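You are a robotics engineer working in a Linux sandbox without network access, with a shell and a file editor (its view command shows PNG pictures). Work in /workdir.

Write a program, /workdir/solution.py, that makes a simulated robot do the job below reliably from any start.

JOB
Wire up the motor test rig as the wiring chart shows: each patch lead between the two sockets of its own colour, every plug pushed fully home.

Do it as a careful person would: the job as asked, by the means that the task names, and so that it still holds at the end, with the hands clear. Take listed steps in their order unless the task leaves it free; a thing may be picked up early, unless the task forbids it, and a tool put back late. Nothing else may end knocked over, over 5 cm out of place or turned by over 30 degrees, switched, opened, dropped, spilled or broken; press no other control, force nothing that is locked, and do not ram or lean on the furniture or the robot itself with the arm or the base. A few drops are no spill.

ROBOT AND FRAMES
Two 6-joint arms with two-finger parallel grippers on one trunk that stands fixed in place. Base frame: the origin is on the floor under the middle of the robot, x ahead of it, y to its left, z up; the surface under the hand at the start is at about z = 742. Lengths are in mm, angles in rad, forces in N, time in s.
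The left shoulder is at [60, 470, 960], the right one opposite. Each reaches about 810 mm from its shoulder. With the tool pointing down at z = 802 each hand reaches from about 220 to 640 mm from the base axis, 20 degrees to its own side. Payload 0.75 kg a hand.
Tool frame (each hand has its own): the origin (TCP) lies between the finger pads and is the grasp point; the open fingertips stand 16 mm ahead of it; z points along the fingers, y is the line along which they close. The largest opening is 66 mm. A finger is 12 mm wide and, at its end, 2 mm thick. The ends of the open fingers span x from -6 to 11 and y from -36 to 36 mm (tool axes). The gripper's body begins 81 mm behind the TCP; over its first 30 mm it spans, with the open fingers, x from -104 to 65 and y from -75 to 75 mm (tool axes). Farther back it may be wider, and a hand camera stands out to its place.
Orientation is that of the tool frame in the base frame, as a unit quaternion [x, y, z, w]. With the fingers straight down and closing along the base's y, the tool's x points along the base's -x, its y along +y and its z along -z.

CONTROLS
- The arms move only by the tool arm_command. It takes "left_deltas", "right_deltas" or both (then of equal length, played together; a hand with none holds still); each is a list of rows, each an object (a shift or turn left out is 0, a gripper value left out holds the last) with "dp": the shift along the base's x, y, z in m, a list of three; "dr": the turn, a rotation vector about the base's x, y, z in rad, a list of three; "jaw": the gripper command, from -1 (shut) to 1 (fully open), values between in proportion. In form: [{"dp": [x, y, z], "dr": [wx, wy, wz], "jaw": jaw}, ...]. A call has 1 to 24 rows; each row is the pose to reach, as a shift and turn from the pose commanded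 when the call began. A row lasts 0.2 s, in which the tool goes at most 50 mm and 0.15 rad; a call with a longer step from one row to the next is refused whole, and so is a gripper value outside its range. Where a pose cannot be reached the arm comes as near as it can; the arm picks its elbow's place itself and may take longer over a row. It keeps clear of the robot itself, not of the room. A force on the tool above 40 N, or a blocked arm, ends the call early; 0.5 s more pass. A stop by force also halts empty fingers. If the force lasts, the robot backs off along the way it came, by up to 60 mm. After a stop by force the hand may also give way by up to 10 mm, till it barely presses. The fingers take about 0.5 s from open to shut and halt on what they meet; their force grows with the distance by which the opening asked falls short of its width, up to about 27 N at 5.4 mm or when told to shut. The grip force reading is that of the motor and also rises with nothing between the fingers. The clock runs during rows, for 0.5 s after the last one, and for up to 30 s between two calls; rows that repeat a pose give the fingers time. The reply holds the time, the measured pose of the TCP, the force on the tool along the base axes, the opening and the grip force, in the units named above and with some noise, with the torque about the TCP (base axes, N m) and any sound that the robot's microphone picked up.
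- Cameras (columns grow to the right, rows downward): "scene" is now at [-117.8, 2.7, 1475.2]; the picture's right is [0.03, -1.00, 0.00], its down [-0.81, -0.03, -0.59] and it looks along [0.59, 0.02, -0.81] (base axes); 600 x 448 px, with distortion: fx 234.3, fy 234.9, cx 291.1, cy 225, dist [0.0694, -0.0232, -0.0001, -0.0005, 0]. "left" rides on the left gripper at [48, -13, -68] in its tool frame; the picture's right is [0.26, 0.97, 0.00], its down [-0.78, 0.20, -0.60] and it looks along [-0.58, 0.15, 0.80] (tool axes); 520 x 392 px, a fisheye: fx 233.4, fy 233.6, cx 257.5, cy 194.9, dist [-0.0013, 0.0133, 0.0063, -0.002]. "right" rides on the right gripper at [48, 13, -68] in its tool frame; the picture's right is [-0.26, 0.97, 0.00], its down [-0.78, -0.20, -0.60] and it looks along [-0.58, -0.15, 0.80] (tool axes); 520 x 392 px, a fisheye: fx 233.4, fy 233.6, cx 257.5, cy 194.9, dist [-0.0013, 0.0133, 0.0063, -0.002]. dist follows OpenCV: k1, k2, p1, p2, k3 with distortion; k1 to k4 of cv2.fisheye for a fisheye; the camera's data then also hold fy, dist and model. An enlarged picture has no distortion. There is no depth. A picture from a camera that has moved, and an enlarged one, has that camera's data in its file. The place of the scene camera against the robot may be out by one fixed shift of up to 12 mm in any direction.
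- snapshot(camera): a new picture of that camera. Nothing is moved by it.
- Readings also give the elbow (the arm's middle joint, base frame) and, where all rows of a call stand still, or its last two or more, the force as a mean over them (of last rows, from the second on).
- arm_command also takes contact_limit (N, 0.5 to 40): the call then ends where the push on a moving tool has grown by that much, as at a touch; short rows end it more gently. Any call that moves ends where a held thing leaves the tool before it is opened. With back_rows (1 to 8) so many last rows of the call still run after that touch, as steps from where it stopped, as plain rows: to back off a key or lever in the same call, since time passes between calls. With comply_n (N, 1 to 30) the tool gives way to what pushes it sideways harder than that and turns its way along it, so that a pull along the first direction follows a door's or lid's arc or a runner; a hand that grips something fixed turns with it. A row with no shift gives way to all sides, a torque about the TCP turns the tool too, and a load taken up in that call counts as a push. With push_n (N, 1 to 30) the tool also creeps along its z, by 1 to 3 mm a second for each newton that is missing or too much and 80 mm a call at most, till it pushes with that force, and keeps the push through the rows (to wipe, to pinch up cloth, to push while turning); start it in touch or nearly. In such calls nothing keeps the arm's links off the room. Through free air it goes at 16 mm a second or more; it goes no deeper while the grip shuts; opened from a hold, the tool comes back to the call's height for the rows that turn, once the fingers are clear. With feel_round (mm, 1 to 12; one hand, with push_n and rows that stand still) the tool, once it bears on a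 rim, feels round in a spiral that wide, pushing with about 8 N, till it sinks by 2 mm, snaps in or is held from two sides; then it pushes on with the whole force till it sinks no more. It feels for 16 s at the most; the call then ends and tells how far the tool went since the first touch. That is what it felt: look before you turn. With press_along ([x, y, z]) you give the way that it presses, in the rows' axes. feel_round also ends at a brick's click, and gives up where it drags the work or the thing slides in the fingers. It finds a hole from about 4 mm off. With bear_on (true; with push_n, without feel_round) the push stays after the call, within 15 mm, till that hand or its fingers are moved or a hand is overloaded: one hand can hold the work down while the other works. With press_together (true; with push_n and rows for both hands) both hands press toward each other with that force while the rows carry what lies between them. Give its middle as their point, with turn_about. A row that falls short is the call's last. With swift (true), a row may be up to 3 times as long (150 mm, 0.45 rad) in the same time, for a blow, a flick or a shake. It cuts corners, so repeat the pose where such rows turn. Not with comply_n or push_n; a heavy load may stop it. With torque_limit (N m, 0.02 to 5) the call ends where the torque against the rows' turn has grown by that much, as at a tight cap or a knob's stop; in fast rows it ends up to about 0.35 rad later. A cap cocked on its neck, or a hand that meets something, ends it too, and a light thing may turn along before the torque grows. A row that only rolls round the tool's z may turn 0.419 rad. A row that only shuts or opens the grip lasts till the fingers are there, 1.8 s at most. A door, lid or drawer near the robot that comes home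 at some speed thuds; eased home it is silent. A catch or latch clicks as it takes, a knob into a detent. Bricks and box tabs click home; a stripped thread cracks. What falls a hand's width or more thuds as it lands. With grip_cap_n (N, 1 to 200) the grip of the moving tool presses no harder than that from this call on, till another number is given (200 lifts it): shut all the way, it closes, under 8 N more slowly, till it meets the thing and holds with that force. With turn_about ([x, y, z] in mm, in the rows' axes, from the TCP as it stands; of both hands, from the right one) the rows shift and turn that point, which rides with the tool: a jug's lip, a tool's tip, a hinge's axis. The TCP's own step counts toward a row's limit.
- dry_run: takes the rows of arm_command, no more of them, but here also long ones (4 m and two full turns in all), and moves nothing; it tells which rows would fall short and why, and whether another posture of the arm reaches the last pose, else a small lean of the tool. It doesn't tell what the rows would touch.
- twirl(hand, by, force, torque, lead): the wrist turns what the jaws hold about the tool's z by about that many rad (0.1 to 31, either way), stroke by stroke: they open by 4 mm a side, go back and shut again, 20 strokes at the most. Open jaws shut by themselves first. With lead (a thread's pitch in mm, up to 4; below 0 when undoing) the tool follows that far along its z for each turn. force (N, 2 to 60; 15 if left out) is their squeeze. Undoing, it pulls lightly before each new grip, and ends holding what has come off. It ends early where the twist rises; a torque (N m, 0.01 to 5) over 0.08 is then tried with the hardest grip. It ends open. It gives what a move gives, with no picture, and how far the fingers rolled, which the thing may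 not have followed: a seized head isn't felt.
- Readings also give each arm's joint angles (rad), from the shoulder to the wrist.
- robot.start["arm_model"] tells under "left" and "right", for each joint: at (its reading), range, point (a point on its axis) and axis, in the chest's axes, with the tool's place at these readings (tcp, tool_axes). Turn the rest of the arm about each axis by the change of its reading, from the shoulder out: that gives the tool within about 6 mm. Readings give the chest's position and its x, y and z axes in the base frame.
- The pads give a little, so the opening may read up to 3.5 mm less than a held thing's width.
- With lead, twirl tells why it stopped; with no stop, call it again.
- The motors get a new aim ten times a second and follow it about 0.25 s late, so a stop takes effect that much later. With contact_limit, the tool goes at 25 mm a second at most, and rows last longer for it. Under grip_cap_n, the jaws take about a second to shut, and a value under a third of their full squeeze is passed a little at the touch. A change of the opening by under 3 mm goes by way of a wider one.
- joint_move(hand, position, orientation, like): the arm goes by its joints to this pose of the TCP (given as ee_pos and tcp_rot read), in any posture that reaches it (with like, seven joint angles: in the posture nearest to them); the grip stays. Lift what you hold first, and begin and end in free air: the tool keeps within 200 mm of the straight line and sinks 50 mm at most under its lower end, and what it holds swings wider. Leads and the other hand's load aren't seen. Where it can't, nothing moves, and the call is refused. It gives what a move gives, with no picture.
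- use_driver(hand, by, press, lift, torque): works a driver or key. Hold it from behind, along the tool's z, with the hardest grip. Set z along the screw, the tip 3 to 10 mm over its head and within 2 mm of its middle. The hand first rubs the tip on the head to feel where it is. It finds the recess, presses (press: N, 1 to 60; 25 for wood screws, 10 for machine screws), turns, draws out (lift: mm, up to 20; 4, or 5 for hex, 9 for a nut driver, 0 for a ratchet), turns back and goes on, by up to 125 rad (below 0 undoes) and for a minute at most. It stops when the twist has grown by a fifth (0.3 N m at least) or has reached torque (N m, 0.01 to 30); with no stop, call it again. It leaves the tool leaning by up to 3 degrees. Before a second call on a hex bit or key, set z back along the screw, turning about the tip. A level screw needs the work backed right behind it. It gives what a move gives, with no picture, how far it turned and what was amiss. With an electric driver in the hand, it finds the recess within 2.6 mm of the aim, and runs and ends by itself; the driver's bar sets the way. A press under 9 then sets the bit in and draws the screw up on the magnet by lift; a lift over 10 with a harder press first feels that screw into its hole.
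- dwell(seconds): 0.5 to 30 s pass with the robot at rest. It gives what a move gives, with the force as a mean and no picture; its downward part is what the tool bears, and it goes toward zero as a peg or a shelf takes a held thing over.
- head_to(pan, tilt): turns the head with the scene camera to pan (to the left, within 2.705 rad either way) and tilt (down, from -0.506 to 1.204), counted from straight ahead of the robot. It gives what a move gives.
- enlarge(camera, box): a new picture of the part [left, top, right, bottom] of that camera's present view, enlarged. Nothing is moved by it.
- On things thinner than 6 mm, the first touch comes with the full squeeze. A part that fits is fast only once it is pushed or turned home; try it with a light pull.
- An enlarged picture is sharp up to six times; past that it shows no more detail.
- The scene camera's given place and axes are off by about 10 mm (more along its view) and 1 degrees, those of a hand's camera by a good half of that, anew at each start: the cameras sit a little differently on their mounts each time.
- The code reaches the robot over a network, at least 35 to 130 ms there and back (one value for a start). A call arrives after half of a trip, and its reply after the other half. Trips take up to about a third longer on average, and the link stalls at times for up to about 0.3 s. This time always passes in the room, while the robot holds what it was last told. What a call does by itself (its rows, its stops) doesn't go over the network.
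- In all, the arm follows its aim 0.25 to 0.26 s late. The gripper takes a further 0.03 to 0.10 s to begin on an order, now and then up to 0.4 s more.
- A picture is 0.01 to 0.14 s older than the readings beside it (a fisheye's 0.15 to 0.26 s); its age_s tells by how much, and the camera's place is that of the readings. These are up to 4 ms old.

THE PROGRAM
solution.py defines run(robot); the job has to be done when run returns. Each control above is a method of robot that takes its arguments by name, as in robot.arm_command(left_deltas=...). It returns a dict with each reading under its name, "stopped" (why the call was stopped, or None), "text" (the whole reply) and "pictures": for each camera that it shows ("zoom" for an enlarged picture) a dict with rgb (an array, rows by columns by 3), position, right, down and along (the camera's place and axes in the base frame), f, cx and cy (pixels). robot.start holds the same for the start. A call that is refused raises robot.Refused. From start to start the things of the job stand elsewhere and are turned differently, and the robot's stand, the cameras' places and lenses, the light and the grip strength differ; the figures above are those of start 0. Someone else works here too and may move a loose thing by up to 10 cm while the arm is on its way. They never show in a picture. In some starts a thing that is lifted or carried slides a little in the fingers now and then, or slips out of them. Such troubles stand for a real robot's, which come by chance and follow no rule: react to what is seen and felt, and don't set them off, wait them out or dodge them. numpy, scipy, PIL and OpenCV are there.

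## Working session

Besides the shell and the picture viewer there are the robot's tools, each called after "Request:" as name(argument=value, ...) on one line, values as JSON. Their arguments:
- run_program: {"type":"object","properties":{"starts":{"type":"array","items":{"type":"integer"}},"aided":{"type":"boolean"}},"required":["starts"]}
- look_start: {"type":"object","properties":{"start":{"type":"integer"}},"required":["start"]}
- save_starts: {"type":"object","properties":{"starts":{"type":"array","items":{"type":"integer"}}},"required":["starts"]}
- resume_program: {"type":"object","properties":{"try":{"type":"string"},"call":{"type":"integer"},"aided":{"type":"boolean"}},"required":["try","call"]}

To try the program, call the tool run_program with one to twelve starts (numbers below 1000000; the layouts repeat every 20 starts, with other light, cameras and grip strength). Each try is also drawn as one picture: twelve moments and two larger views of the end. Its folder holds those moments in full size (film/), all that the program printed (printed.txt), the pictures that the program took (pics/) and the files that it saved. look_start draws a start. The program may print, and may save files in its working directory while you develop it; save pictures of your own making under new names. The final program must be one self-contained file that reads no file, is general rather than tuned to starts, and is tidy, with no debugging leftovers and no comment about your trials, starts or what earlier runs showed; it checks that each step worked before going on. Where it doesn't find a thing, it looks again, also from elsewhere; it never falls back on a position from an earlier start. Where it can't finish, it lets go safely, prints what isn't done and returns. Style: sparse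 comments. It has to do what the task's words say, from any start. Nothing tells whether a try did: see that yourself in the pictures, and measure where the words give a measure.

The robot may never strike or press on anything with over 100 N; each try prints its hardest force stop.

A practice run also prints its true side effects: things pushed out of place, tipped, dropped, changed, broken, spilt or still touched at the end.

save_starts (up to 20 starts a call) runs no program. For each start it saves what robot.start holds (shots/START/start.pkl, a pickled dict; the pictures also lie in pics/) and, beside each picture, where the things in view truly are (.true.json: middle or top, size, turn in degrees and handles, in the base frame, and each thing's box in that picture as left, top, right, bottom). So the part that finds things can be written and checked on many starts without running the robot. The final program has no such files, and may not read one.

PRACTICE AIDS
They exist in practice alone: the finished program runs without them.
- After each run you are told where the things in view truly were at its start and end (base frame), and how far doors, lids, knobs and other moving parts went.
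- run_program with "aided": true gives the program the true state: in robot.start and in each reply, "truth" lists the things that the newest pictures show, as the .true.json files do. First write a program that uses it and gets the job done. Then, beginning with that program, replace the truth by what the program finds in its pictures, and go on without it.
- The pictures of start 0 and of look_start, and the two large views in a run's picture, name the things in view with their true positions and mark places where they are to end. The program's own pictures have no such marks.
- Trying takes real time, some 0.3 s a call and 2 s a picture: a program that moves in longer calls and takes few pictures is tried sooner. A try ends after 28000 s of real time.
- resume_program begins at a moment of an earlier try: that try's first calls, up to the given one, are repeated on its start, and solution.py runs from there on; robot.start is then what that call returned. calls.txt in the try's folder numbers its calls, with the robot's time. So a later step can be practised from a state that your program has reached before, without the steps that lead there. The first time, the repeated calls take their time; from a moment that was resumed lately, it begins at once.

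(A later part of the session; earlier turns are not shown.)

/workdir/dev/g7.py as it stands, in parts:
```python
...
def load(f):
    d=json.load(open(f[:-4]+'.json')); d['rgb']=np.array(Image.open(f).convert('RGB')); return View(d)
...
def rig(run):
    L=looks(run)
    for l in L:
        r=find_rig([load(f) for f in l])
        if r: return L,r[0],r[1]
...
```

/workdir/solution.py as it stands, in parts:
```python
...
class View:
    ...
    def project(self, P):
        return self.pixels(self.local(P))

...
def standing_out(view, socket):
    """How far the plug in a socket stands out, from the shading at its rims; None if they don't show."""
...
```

View /workdir/view/b1.png

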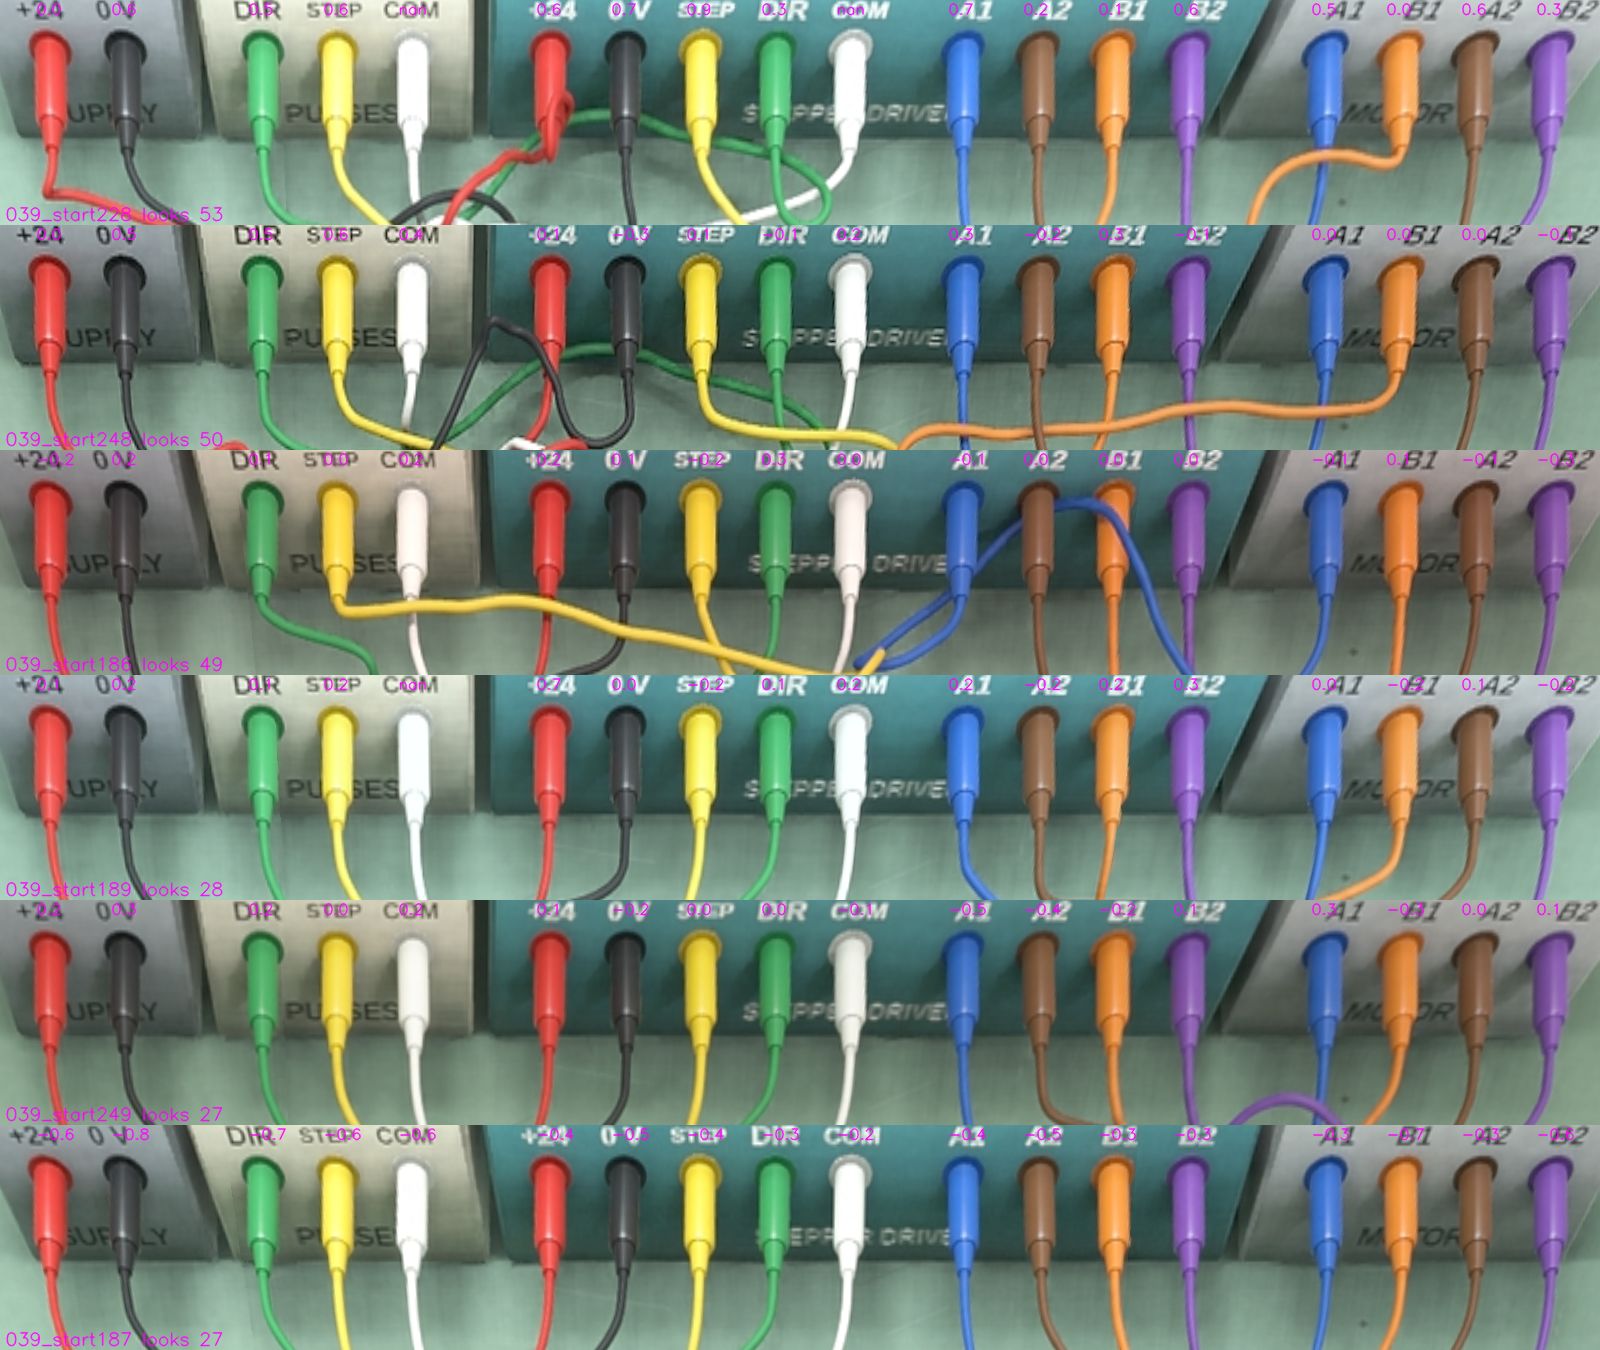

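View /workdir/view/b2.png

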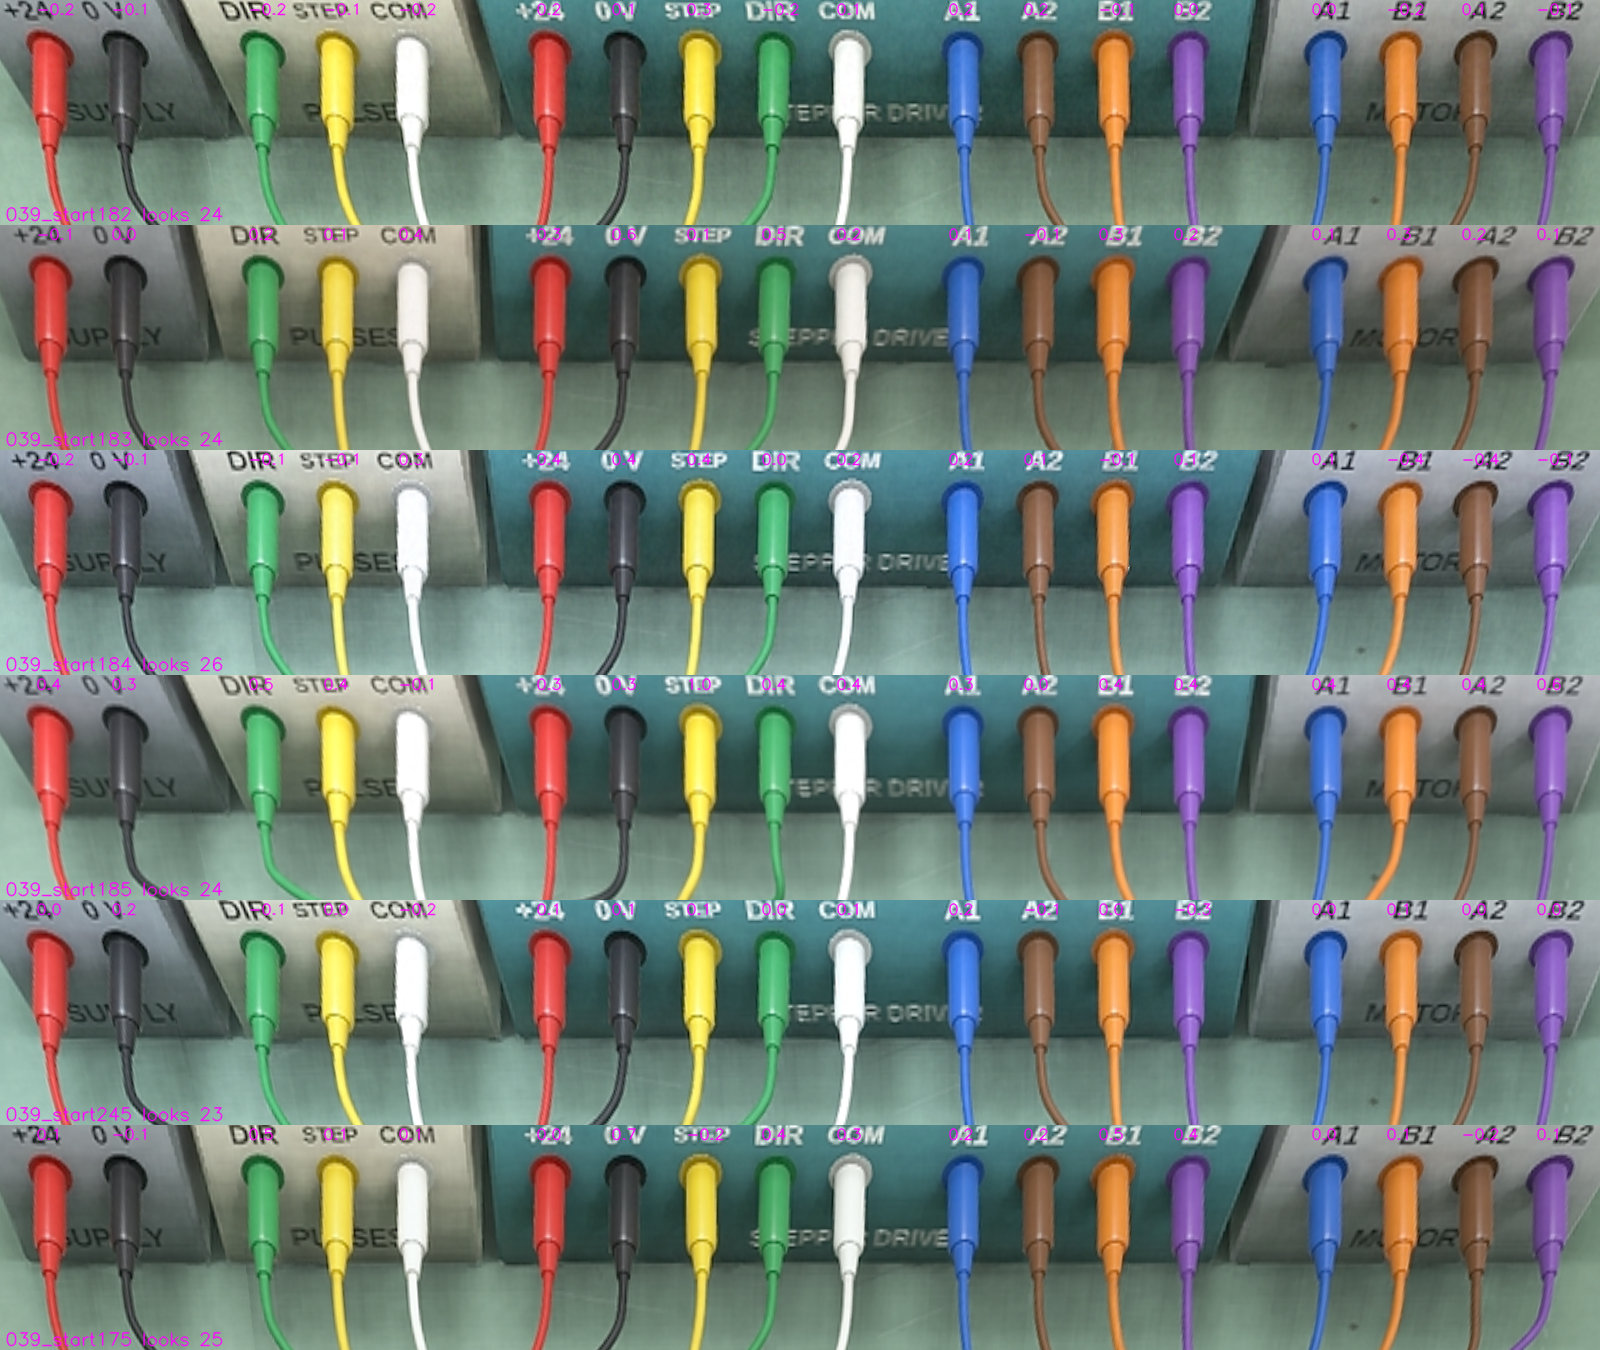

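```bash
cd /workdir; cat > dev/g8.py <<'E'
import sys; sys.path.insert(0,'dev')
from g7 import *
run=sys.argv[1]; L,S,eye=rig(run)
for n,l in enumerate(L):
    views=[load(f) for f in l]
    for v in views: v.T=eye
    o=[]
    for s in S:
        v=min(views,key=lambda v: np.abs(v.project(s)/v.rgb.shape[1::-1]-0.5).max())
        st=standing_out(v,s); o.append('    .' if st is None else '%5.1f'%st)
    print('%2d'%n,''.join(o))
E
python3 dev/g8.py 039_start228; cmp solution.py dev/old/final_037.py && echo final in place
```

```text
 0     .    .    .    .  6.6    .    .    .    .    .    .    .    .    .    .    .    .    .
 1     .    .    .    .    .    .    .    .    .    .    .    .    .    .    .    .    .    .
 2     .    .    .    .    .    .    .    .    .    .    .    .    .    .    .    .    .    .
 3     .    .    .    .    .    .    .    .    .    .    .    .    .    .    .    .    .    .
 4     .    .    .    .    .    .    .    .    .    .    .    .    .    .    .    .    .    .
 5     .    .  0.1    .    .    .    .    .    .    .    .    .    .    .    .    .    .    .
 6     .    .  0.3    .    .    .    .    .    .    .    .    .    .    .    .    .    .    .
 7     .    .  0.3    .    .    .    .    .  0.2    .    .    .    .    .    .    .    .    .
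 8     .    .  0.3    .    .    .    .    .  0.1    .    .    .    .    .    .    .    .    .
 9     .    .  0.3    .    .    .    .    .  0.1    .    .    .    .    .    .    .    .    .
10     .    .  0.3    .    .    .    .    .  0.1    .    .    .    .    .    .    .    .    .
11     .    .  0.3    .    .    .    .    .  0.1    .    .    .    .    .    .    .    .    .
12     .  0.6  0.3    .    .    .    .    .  0.1    .    .    .    .    .    .    .    .    .
13     .  0.7  0.3    .    .    .    .    .  0.2    .    .    .    .    .    .    .    .    .
14     .  1.1  0.3    .    .    .    .    .  0.1    .    .    .    .    .    .    .    .    .
15     .  0.7  0.3    .    .    .  0.8    .  0.1    .    .    .    .    .    .    .    .    .
16     .  0.7  0.3    .    .    .  0.8    .  0.1    .  0.2    .    .    .    .    .    .    .
17     .  0.9  0.3    .    .    .  0.8    .  0.2    .  0.5    .    .    .  0.1    .    .    .
18     .  0.7  0.4    .    .    .  0.8  0.6  0.1    .  0.5    .    .    .  0.2    .    .    .
19     .  0.9  0.3    .    .    .  0.8  0.8  0.1    .  0.5    .    .    .  0.2    .    .    .
20     .  0.7  0.3    .    .    .  0.8  0.8  0.1    .  0.5    .    .    .  0.2    .    .    .
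21     .  0.7  0.4  3.3    .    .  0.6  0.8  0.2    .  0.6    .    .    .  0.1    .    .    .
22     .  0.7  0.3  3.3    .    .  0.7  0.8  0.1    .  0.5    .    .  0.2  0.0    .    .    .
23     .  0.9  0.3  3.3    .    .  0.6  0.8  0.3    .  0.6    .    .  0.4  0.2    .    .  0.2
24     .  0.7  0.4  3.3    .    .  0.6  0.7  0.2    .  0.6    .    .  0.2  0.3  0.1    .  0.4
25     .  0.7  0.4  3.3    .    .  0.7  0.9  0.4    .  0.6    .    .  0.5  0.6  0.2    .  0.3
26     .  0.8  0.4  3.4    .    .  0.6  0.8  0.4    .  0.6    .    .  0.4  0.3  0.1    .  0.3
27     .  0.7  0.4  3.4    .    .  0.6  0.9  0.4    .  0.6    .    .  0.6  0.4  0.2    .  0.3
28     .  0.7  0.4  3.3    .    .  0.6  0.8  0.3    .  0.6    .    .  0.5  0.4  0.3    .  0.4
29     .  0.8  0.4  3.3    .    .  0.7  0.8  0.2    .  0.7  0.2    .  0.5  0.4  0.3    .  0.4
30     .  0.7  0.4  3.4    .    .  0.6  0.8  0.3    .  0.7  0.3    .  0.6  0.4  0.6  0.1  0.5
31     .  0.7  0.4  3.3    .    .  0.7  0.8  0.3    .  0.7  0.3    .  0.5  0.5  0.3  0.1  0.5
32     .  0.7  0.4  3.4    .    .  0.6  1.0  0.3    .  0.7  0.4    .  0.5  0.5  0.3  0.6  0.1
33     .  0.7  0.5  3.5    .    .  0.6  0.9  0.3    .  0.7  0.4    .  0.5  0.5  0.3  0.6  0.1
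34     .  0.7  0.4  3.5    .    .  0.8  0.9  0.6    .  0.7  0.5    .  0.5  0.5  0.5  0.5  0.1
35     .  0.7  0.4  3.5    .    .  0.6  0.9  0.5    .  0.7  0.6    .  0.6  0.5  0.6  0.5  0.3
36     .  0.7  0.5  3.5    .    .  0.6  0.9  0.4    .  0.7  0.5    .  0.5  0.5  0.6  0.6  0.4
37     .  0.7  0.4  3.7    .    .  0.6  0.8  0.6    .  0.6  0.6    .  0.5  0.5    .  0.5  0.4
38     .  1.2  0.4  3.9    .    .  0.9  0.7  0.2    .  0.7  0.5    .  0.7  0.5    .  0.6  0.4
39     .  1.1  0.4  3.9    .    .  1.0  0.7  0.2    .  0.7  0.6    .  0.6  0.5    .  0.5  0.4
40     .  1.1  0.4  3.9    .    .  0.7  0.8  0.2    .  0.7  0.6    .  0.7  0.5    .  0.6  0.3
41     .  1.1  0.4  3.9    .    .  0.9  0.8  0.2    .  0.6  0.6    .  0.7  0.5    .  0.6  0.4
42     .  1.0  0.4  3.7    .  0.3  0.5  0.9  0.2    .  0.7  0.6    .  0.7  0.5    .  0.6  0.4
43     .  0.7  0.3  3.8    .  0.2  0.7  1.0  0.3    .  0.7  0.6    .  0.7  0.5    .  0.5  0.4
44     .  0.7  0.7  3.6    .  0.2  0.7  0.9  0.3    .  0.7  0.6    .  0.7  0.5    .  0.6  0.4
45     .  0.7  0.8  3.5    .  0.3  0.7  0.9  0.3    .  0.7  0.7    .  0.6  0.5    .  0.5  0.4
46  -0.1  0.7  0.5  3.5    .  0.6  0.7  1.0  0.3    .  0.7  0.5    .  0.6  0.5    .  0.5  0.4
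47   0.0  0.7  0.5  3.6    .  0.6  0.7  0.9  0.3    .  0.7  0.6    .  0.7  0.5    .  0.6  0.4
48  -0.1  0.7  0.6  3.6    .  0.6  0.7  0.9  0.3    .  0.7  0.8    .  0.6  0.5    .  0.5  0.4
49  -0.1  0.7  0.6  3.6    .  0.6  0.7  0.9  0.3    .  0.7  0.7  0.1  0.7  0.5    .  0.6  0.3
50  -0.1  0.7  0.5  3.6    .  0.6  0.7  0.9  0.3    .  0.7  0.8  0.0  0.5  0.5  0.0  0.6  0.4
51   0.0  0.7  0.6  0.6    .  0.6  0.8  0.9  0.3    .  0.7  0.8  0.0  0.7  0.5  0.0  0.6  0.4
52   0.0  0.6  0.5  0.6    .  0.6  0.7  0.9  0.3    .  0.7  0.2  0.1  0.6  0.5  0.0  0.6  0.3
final in place
```

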